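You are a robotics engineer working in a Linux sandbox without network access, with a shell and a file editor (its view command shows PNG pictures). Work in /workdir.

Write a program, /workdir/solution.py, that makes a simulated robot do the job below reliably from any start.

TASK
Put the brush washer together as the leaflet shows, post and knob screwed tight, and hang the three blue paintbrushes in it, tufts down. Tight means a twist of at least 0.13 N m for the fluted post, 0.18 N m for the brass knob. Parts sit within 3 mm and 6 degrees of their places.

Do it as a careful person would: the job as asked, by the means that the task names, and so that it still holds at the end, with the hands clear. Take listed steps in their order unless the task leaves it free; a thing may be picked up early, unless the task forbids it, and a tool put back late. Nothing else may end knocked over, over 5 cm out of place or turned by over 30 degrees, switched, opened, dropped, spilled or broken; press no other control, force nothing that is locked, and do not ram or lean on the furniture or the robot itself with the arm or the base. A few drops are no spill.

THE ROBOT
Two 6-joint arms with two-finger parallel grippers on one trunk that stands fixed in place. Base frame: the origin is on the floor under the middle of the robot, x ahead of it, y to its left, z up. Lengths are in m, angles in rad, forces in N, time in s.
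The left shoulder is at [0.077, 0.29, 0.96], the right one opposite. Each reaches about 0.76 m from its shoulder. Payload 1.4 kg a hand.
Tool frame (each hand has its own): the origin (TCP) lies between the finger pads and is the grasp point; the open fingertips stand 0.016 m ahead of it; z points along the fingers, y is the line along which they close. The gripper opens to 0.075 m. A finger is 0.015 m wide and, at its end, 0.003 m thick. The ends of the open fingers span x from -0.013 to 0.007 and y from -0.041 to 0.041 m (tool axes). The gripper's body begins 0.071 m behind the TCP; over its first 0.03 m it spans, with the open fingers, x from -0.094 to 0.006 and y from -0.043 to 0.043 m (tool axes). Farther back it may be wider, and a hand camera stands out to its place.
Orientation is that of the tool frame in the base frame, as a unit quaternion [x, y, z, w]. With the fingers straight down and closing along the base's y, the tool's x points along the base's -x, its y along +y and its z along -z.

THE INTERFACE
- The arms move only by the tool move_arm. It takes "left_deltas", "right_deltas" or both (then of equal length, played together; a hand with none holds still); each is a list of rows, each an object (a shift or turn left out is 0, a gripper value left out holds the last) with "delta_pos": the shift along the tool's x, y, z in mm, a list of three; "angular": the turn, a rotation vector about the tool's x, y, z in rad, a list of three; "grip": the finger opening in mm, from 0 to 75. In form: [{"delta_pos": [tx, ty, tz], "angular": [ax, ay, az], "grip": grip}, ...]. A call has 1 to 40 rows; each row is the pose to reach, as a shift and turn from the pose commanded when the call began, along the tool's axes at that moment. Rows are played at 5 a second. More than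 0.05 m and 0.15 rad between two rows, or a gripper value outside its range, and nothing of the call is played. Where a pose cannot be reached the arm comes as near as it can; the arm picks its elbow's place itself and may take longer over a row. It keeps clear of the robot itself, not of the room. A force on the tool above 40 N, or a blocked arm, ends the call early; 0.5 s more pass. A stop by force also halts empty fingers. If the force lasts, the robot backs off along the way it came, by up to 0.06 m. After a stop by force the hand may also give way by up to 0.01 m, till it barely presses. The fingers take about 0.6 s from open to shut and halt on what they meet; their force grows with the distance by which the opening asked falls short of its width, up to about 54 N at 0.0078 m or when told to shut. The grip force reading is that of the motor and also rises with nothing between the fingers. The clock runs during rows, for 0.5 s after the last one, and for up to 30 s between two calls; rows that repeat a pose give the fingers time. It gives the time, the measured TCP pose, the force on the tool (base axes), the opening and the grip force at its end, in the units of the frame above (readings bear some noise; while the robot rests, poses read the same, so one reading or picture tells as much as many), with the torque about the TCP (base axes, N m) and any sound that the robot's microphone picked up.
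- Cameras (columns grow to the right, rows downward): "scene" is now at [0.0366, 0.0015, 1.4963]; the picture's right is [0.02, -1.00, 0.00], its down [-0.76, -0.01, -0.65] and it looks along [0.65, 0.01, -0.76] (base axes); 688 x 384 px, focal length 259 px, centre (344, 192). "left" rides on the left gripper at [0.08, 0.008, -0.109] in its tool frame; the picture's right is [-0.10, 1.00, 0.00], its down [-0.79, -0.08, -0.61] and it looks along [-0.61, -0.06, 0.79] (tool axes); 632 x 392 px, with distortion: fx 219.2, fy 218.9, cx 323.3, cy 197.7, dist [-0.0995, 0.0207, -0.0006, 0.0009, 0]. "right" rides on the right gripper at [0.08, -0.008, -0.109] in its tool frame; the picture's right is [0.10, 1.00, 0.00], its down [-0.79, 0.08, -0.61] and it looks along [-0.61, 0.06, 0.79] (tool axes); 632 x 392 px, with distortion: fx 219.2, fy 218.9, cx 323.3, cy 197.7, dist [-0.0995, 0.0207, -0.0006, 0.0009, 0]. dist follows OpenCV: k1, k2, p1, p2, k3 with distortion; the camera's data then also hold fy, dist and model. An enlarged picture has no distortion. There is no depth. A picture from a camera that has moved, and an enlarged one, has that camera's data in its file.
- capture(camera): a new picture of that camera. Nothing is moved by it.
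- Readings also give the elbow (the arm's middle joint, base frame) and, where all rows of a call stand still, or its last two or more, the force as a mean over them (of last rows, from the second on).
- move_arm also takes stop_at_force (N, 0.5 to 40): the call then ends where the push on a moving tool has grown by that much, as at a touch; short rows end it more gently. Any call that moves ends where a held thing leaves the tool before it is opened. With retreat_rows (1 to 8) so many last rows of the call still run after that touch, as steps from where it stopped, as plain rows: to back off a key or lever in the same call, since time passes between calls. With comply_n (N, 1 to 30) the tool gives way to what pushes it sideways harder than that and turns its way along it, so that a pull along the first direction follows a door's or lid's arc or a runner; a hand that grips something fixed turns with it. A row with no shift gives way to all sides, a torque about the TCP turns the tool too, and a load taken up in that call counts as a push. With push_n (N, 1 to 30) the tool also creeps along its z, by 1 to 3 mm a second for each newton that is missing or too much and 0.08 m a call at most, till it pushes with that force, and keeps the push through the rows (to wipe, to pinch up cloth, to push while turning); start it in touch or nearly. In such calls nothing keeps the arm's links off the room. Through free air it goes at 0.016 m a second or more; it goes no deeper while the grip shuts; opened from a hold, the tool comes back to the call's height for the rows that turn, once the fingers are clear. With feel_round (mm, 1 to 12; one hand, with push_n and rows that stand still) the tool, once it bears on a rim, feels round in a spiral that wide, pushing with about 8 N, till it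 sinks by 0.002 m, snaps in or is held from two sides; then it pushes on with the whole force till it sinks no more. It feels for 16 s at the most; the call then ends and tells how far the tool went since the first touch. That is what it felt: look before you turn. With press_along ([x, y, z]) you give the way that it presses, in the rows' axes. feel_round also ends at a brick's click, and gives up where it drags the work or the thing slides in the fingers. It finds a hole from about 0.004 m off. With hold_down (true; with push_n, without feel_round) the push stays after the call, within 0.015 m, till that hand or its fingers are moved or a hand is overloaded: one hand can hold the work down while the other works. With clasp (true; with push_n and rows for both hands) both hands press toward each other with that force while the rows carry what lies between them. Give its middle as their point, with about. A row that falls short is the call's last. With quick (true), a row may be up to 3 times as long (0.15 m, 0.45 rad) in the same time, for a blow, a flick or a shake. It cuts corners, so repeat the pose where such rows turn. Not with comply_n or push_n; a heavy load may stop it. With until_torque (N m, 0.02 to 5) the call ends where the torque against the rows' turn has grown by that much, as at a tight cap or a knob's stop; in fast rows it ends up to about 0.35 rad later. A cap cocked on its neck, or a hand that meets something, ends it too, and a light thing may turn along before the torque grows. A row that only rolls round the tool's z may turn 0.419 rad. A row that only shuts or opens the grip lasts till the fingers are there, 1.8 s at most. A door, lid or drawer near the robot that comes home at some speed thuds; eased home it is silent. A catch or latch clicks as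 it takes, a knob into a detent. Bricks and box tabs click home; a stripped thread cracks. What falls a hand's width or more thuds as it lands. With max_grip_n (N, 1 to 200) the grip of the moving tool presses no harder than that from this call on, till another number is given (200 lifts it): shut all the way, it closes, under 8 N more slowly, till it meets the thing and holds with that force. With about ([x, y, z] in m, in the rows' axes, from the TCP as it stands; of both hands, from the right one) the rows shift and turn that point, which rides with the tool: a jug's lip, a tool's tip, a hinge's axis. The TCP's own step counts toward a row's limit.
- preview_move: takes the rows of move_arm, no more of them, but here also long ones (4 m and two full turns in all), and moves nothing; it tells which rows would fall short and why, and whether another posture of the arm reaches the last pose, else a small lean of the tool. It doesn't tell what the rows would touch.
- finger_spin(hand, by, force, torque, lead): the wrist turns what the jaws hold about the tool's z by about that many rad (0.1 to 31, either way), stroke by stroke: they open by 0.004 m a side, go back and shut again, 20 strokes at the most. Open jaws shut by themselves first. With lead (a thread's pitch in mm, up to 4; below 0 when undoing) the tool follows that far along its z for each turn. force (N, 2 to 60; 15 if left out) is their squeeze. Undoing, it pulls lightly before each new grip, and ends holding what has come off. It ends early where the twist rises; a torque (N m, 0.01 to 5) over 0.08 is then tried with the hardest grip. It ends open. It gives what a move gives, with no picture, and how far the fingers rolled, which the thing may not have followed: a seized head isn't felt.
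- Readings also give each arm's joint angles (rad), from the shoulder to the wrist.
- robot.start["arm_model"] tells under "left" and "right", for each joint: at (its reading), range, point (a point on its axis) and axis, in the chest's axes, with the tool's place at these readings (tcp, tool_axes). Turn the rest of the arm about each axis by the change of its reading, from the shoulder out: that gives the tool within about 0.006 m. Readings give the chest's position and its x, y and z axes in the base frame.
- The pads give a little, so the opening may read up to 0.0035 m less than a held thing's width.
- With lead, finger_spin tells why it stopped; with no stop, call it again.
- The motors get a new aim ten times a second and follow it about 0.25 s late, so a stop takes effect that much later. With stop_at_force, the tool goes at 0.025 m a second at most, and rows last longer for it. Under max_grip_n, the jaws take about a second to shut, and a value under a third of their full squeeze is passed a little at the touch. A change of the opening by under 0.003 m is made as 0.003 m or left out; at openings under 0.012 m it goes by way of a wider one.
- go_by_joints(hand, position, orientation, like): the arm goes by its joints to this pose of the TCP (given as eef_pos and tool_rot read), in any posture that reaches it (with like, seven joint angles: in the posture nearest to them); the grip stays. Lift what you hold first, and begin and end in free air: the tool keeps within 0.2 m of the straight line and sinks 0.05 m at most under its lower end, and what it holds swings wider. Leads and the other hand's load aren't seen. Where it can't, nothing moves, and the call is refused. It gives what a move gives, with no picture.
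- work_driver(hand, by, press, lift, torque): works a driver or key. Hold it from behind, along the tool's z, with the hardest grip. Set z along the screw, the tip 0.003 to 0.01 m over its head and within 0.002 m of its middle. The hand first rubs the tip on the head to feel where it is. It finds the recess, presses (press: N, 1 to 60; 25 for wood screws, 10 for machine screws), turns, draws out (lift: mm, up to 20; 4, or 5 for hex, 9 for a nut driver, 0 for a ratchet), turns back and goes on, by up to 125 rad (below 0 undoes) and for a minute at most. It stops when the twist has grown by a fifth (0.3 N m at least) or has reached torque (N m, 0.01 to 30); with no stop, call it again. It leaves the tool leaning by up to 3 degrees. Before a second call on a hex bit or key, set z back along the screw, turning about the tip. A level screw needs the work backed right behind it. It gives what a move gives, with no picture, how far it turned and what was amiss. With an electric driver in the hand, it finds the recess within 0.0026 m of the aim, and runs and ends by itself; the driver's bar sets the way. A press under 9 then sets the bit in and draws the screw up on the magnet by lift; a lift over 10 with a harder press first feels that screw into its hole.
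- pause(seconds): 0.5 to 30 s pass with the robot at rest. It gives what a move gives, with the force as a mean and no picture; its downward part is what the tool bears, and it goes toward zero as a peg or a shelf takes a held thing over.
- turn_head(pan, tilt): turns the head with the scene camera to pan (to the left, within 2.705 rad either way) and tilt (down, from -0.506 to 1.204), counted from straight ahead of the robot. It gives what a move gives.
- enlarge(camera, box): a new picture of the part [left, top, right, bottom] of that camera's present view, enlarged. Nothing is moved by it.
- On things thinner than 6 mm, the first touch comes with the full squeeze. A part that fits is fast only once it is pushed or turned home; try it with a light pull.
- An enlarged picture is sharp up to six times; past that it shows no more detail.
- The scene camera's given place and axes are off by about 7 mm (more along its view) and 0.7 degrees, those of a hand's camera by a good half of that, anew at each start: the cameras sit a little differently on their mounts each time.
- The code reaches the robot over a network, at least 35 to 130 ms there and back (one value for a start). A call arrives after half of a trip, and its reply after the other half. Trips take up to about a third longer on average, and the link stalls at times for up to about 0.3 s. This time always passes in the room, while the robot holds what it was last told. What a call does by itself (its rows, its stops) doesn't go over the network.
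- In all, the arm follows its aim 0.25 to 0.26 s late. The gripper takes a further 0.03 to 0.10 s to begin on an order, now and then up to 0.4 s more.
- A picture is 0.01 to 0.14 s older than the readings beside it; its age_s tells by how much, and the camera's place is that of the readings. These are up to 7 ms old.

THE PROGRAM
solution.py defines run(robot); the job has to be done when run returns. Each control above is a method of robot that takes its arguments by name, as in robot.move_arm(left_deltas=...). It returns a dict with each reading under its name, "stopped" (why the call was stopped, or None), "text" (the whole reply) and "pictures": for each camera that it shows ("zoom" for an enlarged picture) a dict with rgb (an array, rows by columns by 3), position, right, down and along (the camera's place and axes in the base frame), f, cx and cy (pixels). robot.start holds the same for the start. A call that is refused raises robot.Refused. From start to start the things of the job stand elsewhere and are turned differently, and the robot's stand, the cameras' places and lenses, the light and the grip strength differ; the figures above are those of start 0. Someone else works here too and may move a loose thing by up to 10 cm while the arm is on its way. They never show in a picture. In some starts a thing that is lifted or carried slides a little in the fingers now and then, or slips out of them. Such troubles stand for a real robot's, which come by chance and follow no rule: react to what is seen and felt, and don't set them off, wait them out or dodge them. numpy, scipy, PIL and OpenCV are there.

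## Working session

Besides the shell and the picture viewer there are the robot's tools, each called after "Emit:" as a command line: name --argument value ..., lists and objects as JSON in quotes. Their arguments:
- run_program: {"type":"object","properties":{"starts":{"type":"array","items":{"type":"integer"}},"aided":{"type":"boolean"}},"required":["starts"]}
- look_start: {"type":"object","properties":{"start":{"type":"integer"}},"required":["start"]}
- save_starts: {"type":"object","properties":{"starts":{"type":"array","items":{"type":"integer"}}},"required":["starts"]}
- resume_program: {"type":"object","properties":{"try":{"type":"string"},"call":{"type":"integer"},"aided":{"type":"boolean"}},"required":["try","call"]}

Start 0 reads:
time: 0.0
left_eef_pos: [0.3104, 0.1238, 0.9667]
left_tool_rot: [-0.001, 1.0, 0.006, -0.004]
left_contact_force: [-1.3, 0.2, -0.4]
left_moment: [0.01, 0.02, -0.02]
left_opening: 0.075
left_grip_force: 0.1
left_joint angles: [0.543, 0.283, 0.0, 1.557, 1.314, 1.578, 0.545]
left_elbow: [0.14, 0.2519, 1.2139]
right_eef_pos: [0.2541, -0.4747, 0.9661]
right_tool_rot: [0.0, 1.0, -0.004, -0.004]
right_contact_force: [0.0, 0.1, -0.3]
right_moment: [0.04, 0.0, -0.01]
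right_opening: 0.075
right_grip_force: 0.1
right_joint angles: [-0.627, 0.091, 0.0, 1.787, 1.265, 1.583, -0.625]
right_elbow: [0.0961, -0.3258, 1.223]
chest position: [0.0001, -0.0, 0.96]
chest axes: [[1.0, 0.0, 0.0], [0.0, 1.0, 0.0], [0.0, 0.0, 1.0]]
head pan, tilt: [0.017, 0.867]
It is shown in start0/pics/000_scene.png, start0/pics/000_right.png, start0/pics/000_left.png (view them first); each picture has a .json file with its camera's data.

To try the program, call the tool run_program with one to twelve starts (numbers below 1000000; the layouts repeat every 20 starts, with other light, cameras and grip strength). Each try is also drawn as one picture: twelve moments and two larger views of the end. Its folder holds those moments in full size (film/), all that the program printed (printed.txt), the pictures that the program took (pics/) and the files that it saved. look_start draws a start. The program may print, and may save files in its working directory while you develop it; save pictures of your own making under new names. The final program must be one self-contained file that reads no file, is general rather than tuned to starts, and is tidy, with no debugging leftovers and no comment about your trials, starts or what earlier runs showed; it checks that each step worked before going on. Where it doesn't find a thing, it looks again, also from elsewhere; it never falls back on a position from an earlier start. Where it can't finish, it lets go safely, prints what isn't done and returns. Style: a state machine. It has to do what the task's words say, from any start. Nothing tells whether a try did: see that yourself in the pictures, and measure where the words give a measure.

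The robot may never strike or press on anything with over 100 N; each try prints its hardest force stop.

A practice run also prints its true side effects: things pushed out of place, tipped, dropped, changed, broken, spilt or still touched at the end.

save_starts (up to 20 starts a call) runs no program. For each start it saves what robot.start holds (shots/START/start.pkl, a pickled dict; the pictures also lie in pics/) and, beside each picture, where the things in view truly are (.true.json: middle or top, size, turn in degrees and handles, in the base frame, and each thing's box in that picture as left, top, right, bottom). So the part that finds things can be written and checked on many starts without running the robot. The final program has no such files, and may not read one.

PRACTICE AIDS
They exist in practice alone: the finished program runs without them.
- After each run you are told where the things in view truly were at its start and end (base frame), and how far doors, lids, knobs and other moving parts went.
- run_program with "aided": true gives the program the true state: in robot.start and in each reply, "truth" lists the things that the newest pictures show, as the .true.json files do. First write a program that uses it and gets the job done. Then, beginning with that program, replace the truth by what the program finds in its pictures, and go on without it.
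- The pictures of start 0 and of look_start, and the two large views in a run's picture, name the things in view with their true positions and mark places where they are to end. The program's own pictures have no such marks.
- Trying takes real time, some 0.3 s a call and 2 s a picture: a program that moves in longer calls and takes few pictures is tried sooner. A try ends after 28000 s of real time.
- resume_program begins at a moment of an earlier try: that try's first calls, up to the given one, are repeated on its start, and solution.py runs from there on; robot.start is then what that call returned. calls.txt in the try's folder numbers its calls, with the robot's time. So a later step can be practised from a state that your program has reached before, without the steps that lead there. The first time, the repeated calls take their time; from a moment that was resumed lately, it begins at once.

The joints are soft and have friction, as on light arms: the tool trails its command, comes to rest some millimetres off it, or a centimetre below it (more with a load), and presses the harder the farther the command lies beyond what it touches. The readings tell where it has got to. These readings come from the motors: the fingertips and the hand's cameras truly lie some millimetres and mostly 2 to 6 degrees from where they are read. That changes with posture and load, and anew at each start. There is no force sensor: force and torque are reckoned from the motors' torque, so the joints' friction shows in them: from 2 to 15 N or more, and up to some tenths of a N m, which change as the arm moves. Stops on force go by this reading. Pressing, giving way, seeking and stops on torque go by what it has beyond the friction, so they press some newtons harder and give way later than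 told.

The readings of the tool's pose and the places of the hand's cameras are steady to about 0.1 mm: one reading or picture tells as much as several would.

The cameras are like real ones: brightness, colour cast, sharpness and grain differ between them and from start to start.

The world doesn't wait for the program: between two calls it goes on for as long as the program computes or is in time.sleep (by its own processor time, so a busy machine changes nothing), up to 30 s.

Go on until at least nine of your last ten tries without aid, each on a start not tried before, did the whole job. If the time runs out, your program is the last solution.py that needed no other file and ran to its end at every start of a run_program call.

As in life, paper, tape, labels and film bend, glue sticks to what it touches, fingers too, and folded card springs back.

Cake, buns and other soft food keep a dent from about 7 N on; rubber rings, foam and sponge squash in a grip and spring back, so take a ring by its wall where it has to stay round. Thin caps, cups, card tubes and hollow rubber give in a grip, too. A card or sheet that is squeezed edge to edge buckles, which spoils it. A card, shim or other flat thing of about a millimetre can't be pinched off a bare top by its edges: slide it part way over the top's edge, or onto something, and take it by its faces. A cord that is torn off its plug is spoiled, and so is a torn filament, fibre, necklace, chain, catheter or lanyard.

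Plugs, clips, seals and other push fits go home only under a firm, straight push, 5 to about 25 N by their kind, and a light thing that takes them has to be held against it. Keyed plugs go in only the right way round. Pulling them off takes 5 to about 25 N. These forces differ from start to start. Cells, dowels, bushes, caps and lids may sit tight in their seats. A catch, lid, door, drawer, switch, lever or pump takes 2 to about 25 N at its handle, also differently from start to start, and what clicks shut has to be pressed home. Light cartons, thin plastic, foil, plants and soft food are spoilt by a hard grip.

```bash
cd /workdir; ls -laR . | head -50; cat start0/pics/*.json; nproc; free -g; python3 -c "import cv2, numpy, scipy; print(cv2.__version__, numpy.__version__, scipy.__version__)"
```

```text
.:
total 16
drwxr-xr-x  4 agent agent 4096 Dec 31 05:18 .
drwxr-xr-x 22 root  root  4096 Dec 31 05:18 ..
drwxr-xr-x  2 agent agent 4096 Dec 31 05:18 pics
drwxr-xr-x  3 agent agent 4096 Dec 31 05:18 start0

./pics:
total 8
drwxr-xr-x 2 agent agent 4096 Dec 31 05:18 .
drwxr-xr-x 4 agent agent 4096 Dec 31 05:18 ..

./start0:
total 12
drwxr-xr-x 3 agent agent 4096 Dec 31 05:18 .
drwxr-xr-x 4 agent agent 4096 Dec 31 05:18 ..
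drwxr-xr-x 2 agent agent 4096 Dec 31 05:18 pics

./start0/pics:
total 968
drwxr-xr-x 2 agent agent   4096 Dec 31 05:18 .
drwxr-xr-x 3 agent agent   4096 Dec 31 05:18 ..
-rw-r--r-- 1 agent agent    278 Jan  1  1970 000_left.json
-rw-r--r-- 1 agent agent 297479 Jan  1  1970 000_left.png
-rw-r--r-- 1 agent agent    279 Jan  1  1970 000_right.json
-rw-r--r-- 1 agent agent 319583 Jan  1  1970 000_right.png
-rw-r--r-- 1 agent agent    197 Jan  1  1970 000_scene.json
-rw-r--r-- 1 agent agent 347972 Jan  1  1970 000_scene.png
{"position": [0.2311, 0.1298, 1.0766], "right": [0.0976, 0.9951, 0.0124], "down": [0.7906, -0.0851, 0.6063], "along": [0.6045, -0.0494, -0.7951], "f": 219.2, "cx": 323.3, "cy": 197.7, "fy": 218.9, "dist": [-0.0995, 0.0207, -0.0006, 0.0009, 0], "model": "radial", "age_s": 0.018}{"position": [0.1759, -0.4817, 1.0761], "right": [-0.0944, 0.9956, -0.0084], "down": [0.7925, 0.0802, 0.6046], "along": [0.6027, 0.0504, -0.7964], "f": 219.2, "cx": 323.3, "cy": 197.7, "fy": 218.9, "dist": [-0.0995, 0.0207, -0.0006, 0.0009, 0], "model": "radial", "age_s": 0.023}{"position": [0.0366, 0.0015, 1.4963], "right": [0.0181, -0.9998, 0.0], "down": [-0.762, -0.0138, -0.6474], "along": [0.6473, 0.0117, -0.7621], "f": 258.8, "cx": 344.0, "cy": 192.0, "age_s": 0.047}2
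               total        used        free      shared  buff/cache   available
Mem:               3           0           3           0           0           3
Swap:              0           0           0
4.12.0 2.3.5 1.16.1
```

View /workdir/start0/pics/000_scene.png

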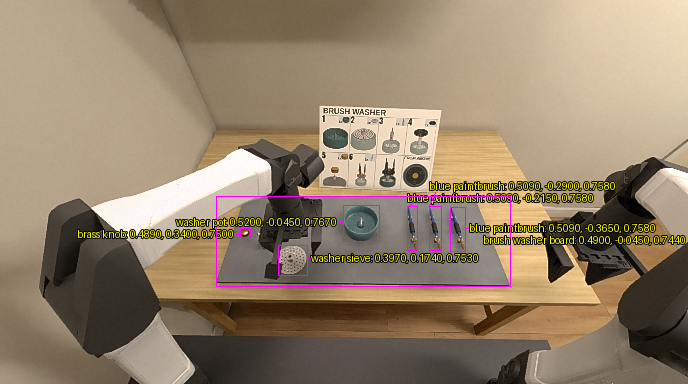

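View /workdir/start0/pics/000_right.png

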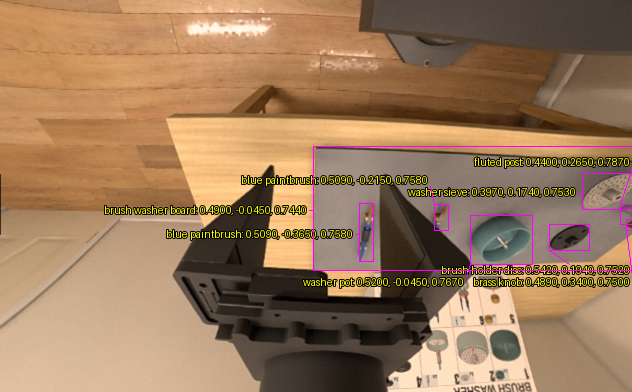

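View /workdir/start0/pics/000_left.png

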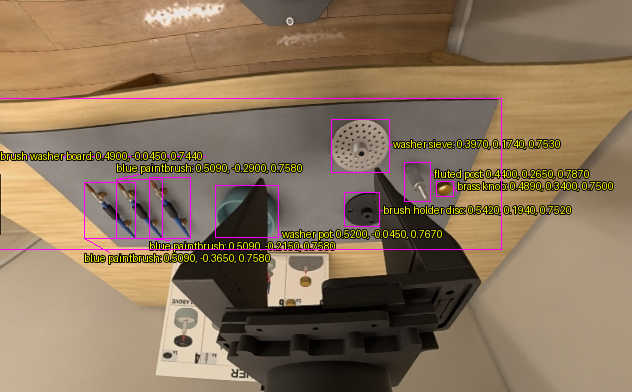

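Emit:
save_starts --starts '[0,1,2,3,4,5,6,7,8,9,10,11,12,13,14,15,16,17,18,19]'

```text
shots/0: start.pkl, pics/000_scene.true.json, pics/000_right.true.json, pics/000_left.true.json
shots/1: start.pkl, pics/000_scene.true.json, pics/000_right.true.json, pics/000_left.true.json
shots/2: start.pkl, pics/000_scene.true.json, pics/000_right.true.json, pics/000_left.true.json
shots/3: start.pkl, pics/000_scene.true.json, pics/000_right.true.json, pics/000_left.true.json
shots/4: start.pkl, pics/000_scene.true.json, pics/000_right.true.json, pics/000_left.true.json
shots/5: start.pkl, pics/000_scene.true.json, pics/000_right.true.json, pics/000_left.true.json
shots/6: start.pkl, pics/000_scene.true.json, pics/000_right.true.json, pics/000_left.true.json
shots/7: start.pkl, pics/000_scene.true.json, pics/000_right.true.json, pics/000_left.true.json
shots/8: start.pkl, pics/000_scene.true.json, pics/000_right.true.json, pics/000_left.true.json
shots/9: start.pkl, pics/000_scene.true.json, pics/000_right.true.json, pics/000_left.true.json
shots/10: start.pkl, pics/000_scene.true.json, pics/000_right.true.json, pics/000_left.true.json
shots/11: start.pkl, pics/000_scene.true.json, pics/000_right.true.json, pics/000_left.true.json
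shots/12: start.pkl, pics/000_scene.true.json, pics/000_right.true.json, pics/000_left.true.json
shots/13: start.pkl, pics/000_scene.true.json, pics/000_right.true.json, pics/000_left.true.json
shots/14: start.pkl, pics/000_scene.true.json, pics/000_right.true.json, pics/000_left.true.json
shots/15: start.pkl, pics/000_scene.true.json, pics/000_right.true.json, pics/000_left.true.json
shots/16: start.pkl, pics/000_scene.true.json, pics/000_right.true.json, pics/000_left.true.json
shots/17: start.pkl, pics/000_scene.true.json, pics/000_right.true.json, pics/000_left.true.json
shots/18: start.pkl, pics/000_scene.true.json, pics/000_right.true.json, pics/000_left.true.json
shots/19: start.pkl, pics/000_scene.true.json, pics/000_right.true.json, pics/000_left.true.json
```

```bash
cd /workdir; cat > solution.py <<'EOF'
import numpy as np
def run(robot):
    s = robot.start
    for k,v in s.items():
        if k not in ('pictures',):
            print(k, ':', v)
    r = robot.enlarge(camera='scene', box=[310,98,450,198])
    print(r['text'])
    print({k:(v if k!='rgb' else v.shape) for k,v in r['pictures']['zoom'].items()})
    r = robot.enlarge(camera='scene', box=[316,112,382,156])
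    r = robot.enlarge(camera='scene', box=[376,112,442,156])
    r = robot.enlarge(camera='scene', box=[316,148,382,192])
    r = robot.enlarge(camera='scene', box=[376,148,442,192])
    r = robot.enlarge(camera='scene', box=[330,195,400,250])
    r = robot.enlarge(camera='scene', box=[395,195,475,260])
    r = robot.enlarge(camera='left', box=[320,110,470,235])
    print(r['text'])
    print({k:(v if k!='rgb' else v.shape) for k,v in r['pictures']['zoom'].items()})
EOF
```

```text
(no output)
```

Emit:
run_program --starts '[0]' --aided true

```text
start 0: the program ran to its end; ended at 1 s after 8 calls; force stops 0; side effects: none; picture: runs/002_start0/film.png
truly, at the start (base frame, m): washer sieve middle [0.397, 0.174, 0.753], turned -80.0 degrees; brush holder disc middle [0.542, 0.194, 0.752], turned -6.0 degrees; blue paintbrush middle [0.509, -0.215, 0.758], turned -90.0 degrees; blue paintbrush middle [0.509, -0.29, 0.758], turned -90.0 degrees; blue paintbrush middle [0.509, -0.365, 0.758], turned -90.0 degrees; fluted post middle [0.44, 0.265, 0.787], turned -90.0 degrees; brass knob middle [0.489, 0.34, 0.75], turned 50.0 degrees; brush washer board middle [0.49, -0.045, 0.744], turned -90.0 degrees; washer pot middle [0.52, -0.045, 0.767], turned -90.0 degrees
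truly, at the end (base frame, m): washer sieve middle [0.397, 0.174, 0.753], turned -80.0 degrees; brush holder disc middle [0.542, 0.194, 0.752], turned -6.0 degrees; blue paintbrush middle [0.509, -0.215, 0.758], turned -90.0 degrees; blue paintbrush middle [0.509, -0.29, 0.758], turned -90.0 degrees; blue paintbrush middle [0.509, -0.365, 0.758], turned -90.0 degrees; fluted post middle [0.44, 0.265, 0.787], turned -90.0 degrees; brass knob middle [0.489, 0.34, 0.75], turned 50.0 degrees; brush washer board middle [0.49, -0.045, 0.744], turned -90.0 degrees; washer pot middle [0.52, -0.045, 0.767], turned -90.0 degrees
.016], 'yaw': 50.0, 'tilt': 0, 'foot_top_z': [0.742, 0.758]}, {'name': 'brush washer board', 'centre': [0.49, -0.045, 0.744], 'size': [0.86, 0.33, 0.028], 'yaw': -90.0, 'tilt': 0, 'foot_top_z': [0.73, 0.758]}, {'name': 'washer pot', 'centre': [0.52, -0.045, 0.767], 'size': [0.117, 0.117, 0.051], 'yaw': -90.0, 'tilt': 0, 'foot_top_z': [0.742, 0.793]}]
arm_model : {'left': {'at': [0.5428, 0.28274, 0.0, 1.55614, 1.31476, 1.57795, 0.54542], 'range': [[-2.58309, 3.01942], [-1.53589, 2.05949], [0.0, 0.0], [0.03491, 3.05433], [-1.53589, 1.53589], [0.03491, 3.10669], [-2.05949, 2.05949]], 'point': [[0.06, 0.3, -0.0409], [0.0771, 0.2896, 0.0], [0.0771, 0.2896, 0.0], [0.1402, 0.2516, 0.2535], [0.3561, 0.1214, 0.2465], [0.3892, 0.1015, 0.172], [0.3551, 0.1223, 0.1372]], 'axis': [[0.0, 0.0, -1.0], [0.5165, 0.8563, 0.0], [0.0, 0.0, 0.0], [0.5165, 0.8563, 0.0], [0.5165, 0.8563, 0.0], [0.8562, -0.5165, -0.0119], [0.0065, -0.0123, 0.9999]], 'slides': [False, False, False, False, False, False, False], 'tcp': [0.3103, 0.1238, 0.0065], 'tool_axes': [[-1.0, -0.0026, 0.0064], [-0.0025, 0.9999, 0.0124], [-0.0065, 0.0123, -0.9999]]}, 'right': {'at': [-0.6257, 0.09146, 0.0, 1.78704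, 1.26484, 1.58371, -0.62518], 'range': [[-2.58309, 3.01942], [-1.53589, 2.05949], [0.0, 0.0], [0.03491, 3.05433], [-1.53589, 1.53589], [0.03491, 3.10669], [-2.05949, 2.05949]], 'point': [[0.06, -0.3, -0.0409], [0.0762, -0.3117, 0.0], [0.0762, -0.3117, 0.0], [0.0958, -0.3258, 0.2629], [0.2997, -0.4732, 0.2459], [0.3317, -0.4963, 0.1718], [0.2993, -0.4735, 0.1366]], 'axis': [[0.0, 0.0, 1.0], [0.5857, 0.8105, 0.0], [0.0, 0.0, 0.0], [0.5857, 0.8105, 0.0], [0.5857, 0.8105, 0.0], [-0.8105, 0.5857, 0.0017], [-0.0089, -0.0095, -0.9999]], 'slides': [False, False, False, False, False, False, False], 'tcp': [0.2542, -0.4747, 0.006], 'tool_axes': [[-1.0, 0.0006, 0.0089], [0.0005, 1.0, -0.0095], [-0.0089, -0.0095, -0.9999]]}}
3.84 times; it has an f, cx and cy of its own
{'position': array([0.0366, 0.0015, 1.4963]), 'right': array([ 0.0181, -0.9998,  0.    ]), 'down': array([-0.762 , -0.0138, -0.6474]), 'along': array([ 0.6473,  0.0117, -0.7621]), 'f': 993.7, 'cx': 205.8, 'cy': 361.0, 'age_s': 0.047, 'rgb': (384, 688, 3)}
2.95 times; it has an f, cx and cy of its own
{'position': array([0.2313, 0.1299, 1.0765]), 'right': array([0.0969, 0.9952, 0.0126]), 'down': array([ 0.7906, -0.0847,  0.6064]), 'along': array([ 0.6046, -0.0489, -0.795 ]), 'f': 646.0, 'cx': 91.9, 'cy': 273.9, 'age_s': 0.044, 'rgb': (389, 632, 3)}
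```

```bash
cd /workdir; ls -R shots/0; cat shots/0/pics/000_left.true.json; echo; cat shots/0/pics/000_scene.true.json
```

```text
shots/0:
pics
start.pkl

shots/0/pics:
000_left.json
000_left.png
000_left.true.json
000_right.json
000_right.png
000_right.true.json
000_scene.json
000_scene.png
000_scene.true.json
{"time_s": 0.0, "things": [{"name": "washer sieve", "centre": [0.397, 0.174, 0.753], "size": [0.094, 0.094, 0.023], "yaw": -80.0, "tilt": 0, "foot_top_z": [0.742, 0.765], "box": [331, 119, 389, 172]}, {"name": "brush holder disc", "centre": [0.542, 0.194, 0.752], "size": [0.089, 0.089, 0.021], "yaw": -6.0, "tilt": 0, "foot_top_z": [0.742, 0.763], "box": [344, 192, 379, 226]}, {"name": "blue paintbrush", "centre": [0.509, -0.215, 0.758], "size": [0.016, 0.016, 0.171], "yaw": -90.0, "tilt": 90, "foot_top_z": [0.75, 0.766], "box": [149, 177, 190, 238]}, {"name": "blue paintbrush", "centre": [0.509, -0.29, 0.758], "size": [0.016, 0.016, 0.171], "yaw": -90.0, "tilt": 90, "foot_top_z": [0.75, 0.766], "box": [116, 179, 162, 238]}, {"name": "blue paintbrush", "centre": [0.509, -0.365, 0.758], "size": [0.016, 0.016, 0.171], "yaw": -90.0, "tilt": 90, "foot_top_z": [0.75, 0.766], "box": [84, 182, 135, 238]}, {"name": "fluted post", "centre": [0.44, 0.265, 0.787], "size": [0.02, 0.02, 0.091], "yaw": -90.0, "tilt": 0, "foot_top_z": [0.742, 0.833], "box": [404, 162, 430, 201]}, {"name": "brass knob", "centre": [0.489, 0.34, 0.75], "size": [0.028, 0.028, 0.016], "yaw": 50.0, "tilt": 0, "foot_top_z": [0.742, 0.758], "box": [436, 181, 453, 196]}, {"name": "brush washer board", "centre": [0.49, -0.045, 0.744], "size": [0.86, 0.33, 0.028], "yaw": -90.0, "tilt": 0, "foot_top_z": [0.73, 0.758], "box": [-2, 98, 501, 249]}, {"name": "washer pot", "centre": [0.52, -0.045, 0.767], "size":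 [0.117, 0.117, 0.051], "yaw": -90.0, "tilt": 0, "foot_top_z": [0.742, 0.793], "box": [215, 185, 278, 237]}]}
{"time_s": 0.0, "things": [{"name": "washer sieve", "centre": [0.397, 0.174, 0.753], "size": [0.094, 0.094, 0.023], "yaw": -80.0, "tilt": 0, "foot_top_z": [0.742, 0.765], "box": [278, 245, 307, 275]}, {"name": "brush holder disc", "centre": [0.542, 0.194, 0.752], "size": [0.089, 0.089, 0.021], "yaw": -6.0, "tilt": 0, "foot_top_z": [0.742, 0.763]}, {"name": "blue paintbrush", "centre": [0.509, -0.215, 0.758], "size": [0.016, 0.016, 0.171], "yaw": -90.0, "tilt": 90, "foot_top_z": [0.75, 0.766], "box": [407, 206, 417, 250]}, {"name": "blue paintbrush", "centre": [0.509, -0.29, 0.758], "size": [0.016, 0.016, 0.171], "yaw": -90.0, "tilt": 90, "foot_top_z": [0.75, 0.766], "box": [429, 206, 441, 250]}, {"name": "blue paintbrush", "centre": [0.509, -0.365, 0.758], "size": [0.016, 0.016, 0.171], "yaw": -90.0, "tilt": 90, "foot_top_z": [0.75, 0.766], "box": [450, 207, 465, 251]}, {"name": "fluted post", "centre": [0.44, 0.265, 0.787], "size": [0.02, 0.02, 0.091], "yaw": -90.0, "tilt": 0, "foot_top_z": [0.742, 0.833]}, {"name": "brass knob", "centre": [0.489, 0.34, 0.75], "size": [0.028, 0.028, 0.016], "yaw": 50.0, "tilt": 0, "foot_top_z": [0.742, 0.758], "box": [240, 228, 250, 237]}, {"name": "brush washer board", "centre": [0.49, -0.045, 0.744], "size": [0.86, 0.33, 0.028], "yaw": -90.0, "tilt": 0, "foot_top_z": [0.73, 0.758], "box": [216, 196, 510, 286]}, {"name": "washer pot", "centre": [0.52, -0.045, 0.767], "size": [0.117, 0.117, 0.051], "yaw": -90.0, "tilt": 0, "foot_top_z": [0.742, 0.793], "box": [343, 205, 379, 241]}]}
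```

```bash
cd /workdir; ls -R runs; cat runs/002_start0/printed.txt | cut -c1-1500; cat runs/002_start0/calls.txt
```

```text
runs:
002_start0

runs/002_start0:
calls.txt
film
film.png
pics
printed.txt
solution.py

runs/002_start0/film:
00_0s.png
01_0s.png
02_0s.png
03_0s.png
04_0s.png
05_0s.png
06_1s.png
07_1s.png
08_1s.png
09_1s.png
10_1s.png
11_1s.png

runs/002_start0/pics:
000_left.json
000_left.png
000_right.json
000_right.png
000_scene.json
000_scene.png
001_zoom.json
001_zoom.png
002_zoom.json
002_zoom.png
003_zoom.json
003_zoom.png
004_zoom.json
004_zoom.png
005_zoom.json
005_zoom.png
006_zoom.json
006_zoom.png
007_zoom.json
007_zoom.png
008_zoom.json
008_zoom.png
stopped : None
text : time: 0.0
left_eef_pos: [0.3104, 0.1238, 0.9667]
left_tool_rot: [-0.001, 1.0, 0.006, -0.004]
left_contact_force: [-1.3, 0.2, -0.4]
left_moment: [0.01, 0.02, -0.02]
left_opening: 0.075
left_grip_force: 0.1
left_joint angles: [0.543, 0.283, 0.0, 1.557, 1.314, 1.578, 0.545]
left_elbow: [0.14, 0.2519, 1.2139]
right_eef_pos: [0.2541, -0.4747, 0.9661]
right_tool_rot: [0.0, 1.0, -0.004, -0.004]
right_contact_force: [0.0, 0.1, -0.3]
right_moment: [0.04, 0.0, -0.01]
right_opening: 0.075
right_grip_force: 0.1
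right_joint angles: [-0.627, 0.091, 0.0, 1.787, 1.265, 1.583, -0.625]
right_elbow: [0.0961, -0.3258, 1.223]
chest position: [0.0001, -0.0, 0.96]
chest axes: [[1.0, 0.0, 0.0], [0.0, 1.0, 0.0], [0.0, 0.0, 1.0]]
head pan, tilt: [0.017, 0.867]
time : 0.0
left_eef_pos : [0.3104, 0.1238, 0.9667]
left_tool_rot : [-0.001, 1.0, 0.006, -0.004]
left_contact_force : [-1.3, 0.2, -0.4]
left_moment : [0.01, 0.02, -0.02]
left_opening : 0.075
left_grip_force : 0.1
left_joint angles : [0.543, 0.283, 0.0, 1.557, 1.314, 1.578, 0.545]
left_elbow : [0.14, 0.2519, 1.2139]
right_eef_pos : [0.2541, -0.4747, 0.9661]
right_tool_rot : [0.0, 1.0, -0.004, -0.004]
right_contact_force : [0.0, 0.1, -0.3]
right_moment : [0.04, 0.0, -0.01]
right_opening : 0.075
right_grip_force : 0.1
right_joint angles : [-0.627, 0.091, 0.0, 1.787, 1.265, 1.583, -0.625]
right_elbow : [0.0961, -0.3258, 1.223]
chest position : [0.0001, -0.0, 0.96]
chest axes : [[1.0, 0.0, 0.0], [0.0, 1.0, 0.0], [0.0, 0.0, 1.0]]
head pan, tilt : [0.017, 0.867]
truth : [{'name': 'washer sieve', 'centre': [0.397, 0.174, 0.753], 'size': [0.094, 0.094, 0.023], 'yaw': -80.0, 'tilt': 0, 'foot_top_z': [0.742, 0.765]}, {'name': 'brush holder disc', 'centre': [0.542, 0.194, 0.752], 'size': [0.089, 0.089, 0.021], 'yaw': -6.0, 'tilt': 0, 'foot_top_z': [0.742, 0.763]}, {'name': 'blue paintbrush', 'centre': [0.509, -0.215, 0.758], 'size': [0.016, 0.016, 0.171], 'yaw': -90.0, 'tilt': 90, 'foot_top_z': [0.75, 0.766]}, {'name': 'blue paintbrush', 'centre': [0.509, -0.29, 0.758], 'size': [0.016, 0.016, 0.171], 'yaw': -90.0, 'tilt': 90, 'foot_top_z': [0.75, 0.766]}, {'name': 'blue paintbrush', 'centre': [0.509, -0.365, 0.758], 'size': [0.016, 0.016, 0.171], 'yaw': -90.0, 'tilt': 90, 'foot_top_z': [0.75, 0.766]}, {'name': 'fluted post', 'centre': [0.44, 0.265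, 0.787], 'size': [0.02, 0.02, 0.091], 'yaw': -90.0, 'tilt': 0, 'foot_top_z': [0.742, 0.833]}, {'name': 'brass knob', 'centre': [0.489, 0.34, 0.75], 'size': [0.028, 0.028, 0.016], 'yaw': 50.0, 'tilt': 0, 'foot_top_z': [0.742, 0.758]}, {'name': 'brush washer board', 'centre': [0.49, -0.045, 0.744], 'size': [0.86, 0.33, 0.028], 'yaw': -90.0, 'tilt': 0, 'foot_top_z': [0.73, 0.758]}, {'name': 'washer pot', 'centre': [0.52, -0.045, 0.767], 'size': [0.117, 0.117, 0.051], 'yaw': -90.0, 'tilt': 0, 'foot_top_z': [0.742, 0.793]}]
arm_model : {'left': {'at': [0.5428, 0.28274, 0.0, 1.55614, 1.31476, 1.57795, 0.54542], 'range': [[-2.58309, 3.01942], [-1.53589, 2.05949], [0.0, 0.0], [0.03491, 3.05433], [-1.53589, 1.53589], [0.03491, 3.10669], [-2.05949, 2.05949]], 'point': [[0.06, 0.3, -0.0409], [0.0771, 0.2896, 0.0], [0.0771, 0.2896, 0.0], [0.1402, 0.2516, 0.2535], [0.3561, 0.1214, 0.2465], [0.3892, 0.1015, 0.172], [0.3551, 0.1223, 0.1372]], 'axis': [[0.0, 0.0, -1.0], [0.5165, 0.8563, 0.0], [0.0, 0.0, 0.0], [0.5165, 0.8563, 0.0], [0.5165, 0.8563, 0.0], [0.8562, -0.5165, -0.0119], [0.0065, -0.0123, 0.9999]], 'slides': [False, False, False, False, False, False, False], 'tcp': [0.3103, 0.1238, 0.0065], 'tool_axes': [[-1.0, -0.0026, 0.0064], [-0.0025, 0.9999, 0.0124], [-0.0065, 0.0123, -0.9999]]}, 'right': {'at': [-0.6257, 0.09146, 0.0, 1.78704, 1.26484, 1.58371, -0.62518], 'range': [[-2.58309, 3.01942], [-1.53589, 2.05949], [0.0, 0.0], [0.03491, 3.05433], [-1.53589, 1.53589], [0.03491, 3.10669], [-2.05949, 2.05949]], 'point': [[0.06, -0.3, -0.0409], [0.0762, -0.3117, 0.0], [0.0762, -0.3117, 0.0], [0.0958, -0.3258, 0.2629], [0.2997, -0.4732, 0.2459], [0.3317, -0.4963, 0.1718], [0.2993, -0.4735, 0.1366]], 'axis': [[0.0, 0.0, 1.0], [0.5857, 0.8105, 0.0], [0.0, 0.0, 0.0], [0.5857, 0.8105, 0.0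], [0.5857, 0.8105, 0.0], [-0.8105, 0.5857, 0.0017], [-0.0089, -0.0095, -0.9999]], 'slides': [False, False, False, False, False, False, False], 'tcp': [0.2542, -0.4747, 0.006], 'tool_axes': [[-1.0, 0.0006, 0.0089], [0.0005,
3.84 times; it has an f, cx and cy of its own
{'position': array([0.0366, 0.0015, 1.4963]), 'right': array([ 0.0181, -0.9998,  0.    ]), 'down': array([-0.762 , -0.0138, -0.6474]), 'along': array([ 0.6473,  0.0117, -0.7621]), 'f': 993.7, 'cx': 205.8, 'cy': 361.0, 'age_s': 0.047, 'rgb': (384, 688, 3)}
2.95 times; it has an f, cx and cy of its own
{'position': array([0.2313, 0.1299, 1.0765]), 'right': array([0.0969, 0.9952, 0.0126]), 'down': array([ 0.7906, -0.0847,  0.6064]), 'along': array([ 0.6046, -0.0489, -0.795 ]), 'f': 646.0, 'cx': 91.9, 'cy': 273.9, 'age_s': 0.044, 'rgb': (389, 632, 3)}
1 0.1 s enlarge
2 0.2 s enlarge
3 0.4 s enlarge
4 0.5 s enlarge
5 0.6 s enlarge
6 0.8 s enlarge
7 0.9 s enlarge
8 1.0 s enlarge
```

View /workdir/runs/002_start0/pics/001_zoom.png

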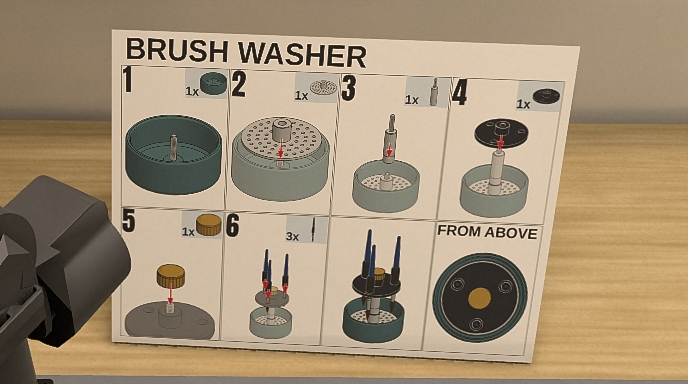

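```bash
cd /workdir; mkdir -p tools v; cat > tools/mont.py <<'EOF'
#!/usr/bin/env python3
import sys, cv2, numpy as np
# usage: mont.py out cols scale files...
out=sys.argv[1]; cols=int(sys.argv[2]); sc=float(sys.argv[3]); fs=sys.argv[4:]
ims=[]
for f in fs:
    im=cv2.imread(f)
    im=cv2.resize(im,None,fx=sc,fy=sc,interpolation=cv2.INTER_AREA if sc<1 else cv2.INTER_CUBIC)
    lab='/'.join(f.split('/')[1:2]+f.split('/')[-1:])
    cv2.putText(im,lab,(3,12),cv2.FONT_HERSHEY_SIMPLEX,0.4,(0,255,255),1)
    ims.append(im)
h=max(i.shape[0] for i in ims); w=max(i.shape[1] for i in ims)
rows=(len(ims)+cols-1)//cols
M=np.zeros((rows*h,cols*w,3),np.uint8)
for k,i in enumerate(ims):
    r,c=divmod(k,cols); M[r*h:r*h+i.shape[0],c*w:c*w+i.shape[1]]=i
cv2.imwrite(out,M)
EOF
python3 tools/mont.py v/a.png 2 1 runs/002_start0/pics/00[2-5]_zoom.png; python3 tools/mont.py v/b.png 2 1 runs/002_start0/pics/00[6-8]_zoom.png
```

```text
(no output)
```

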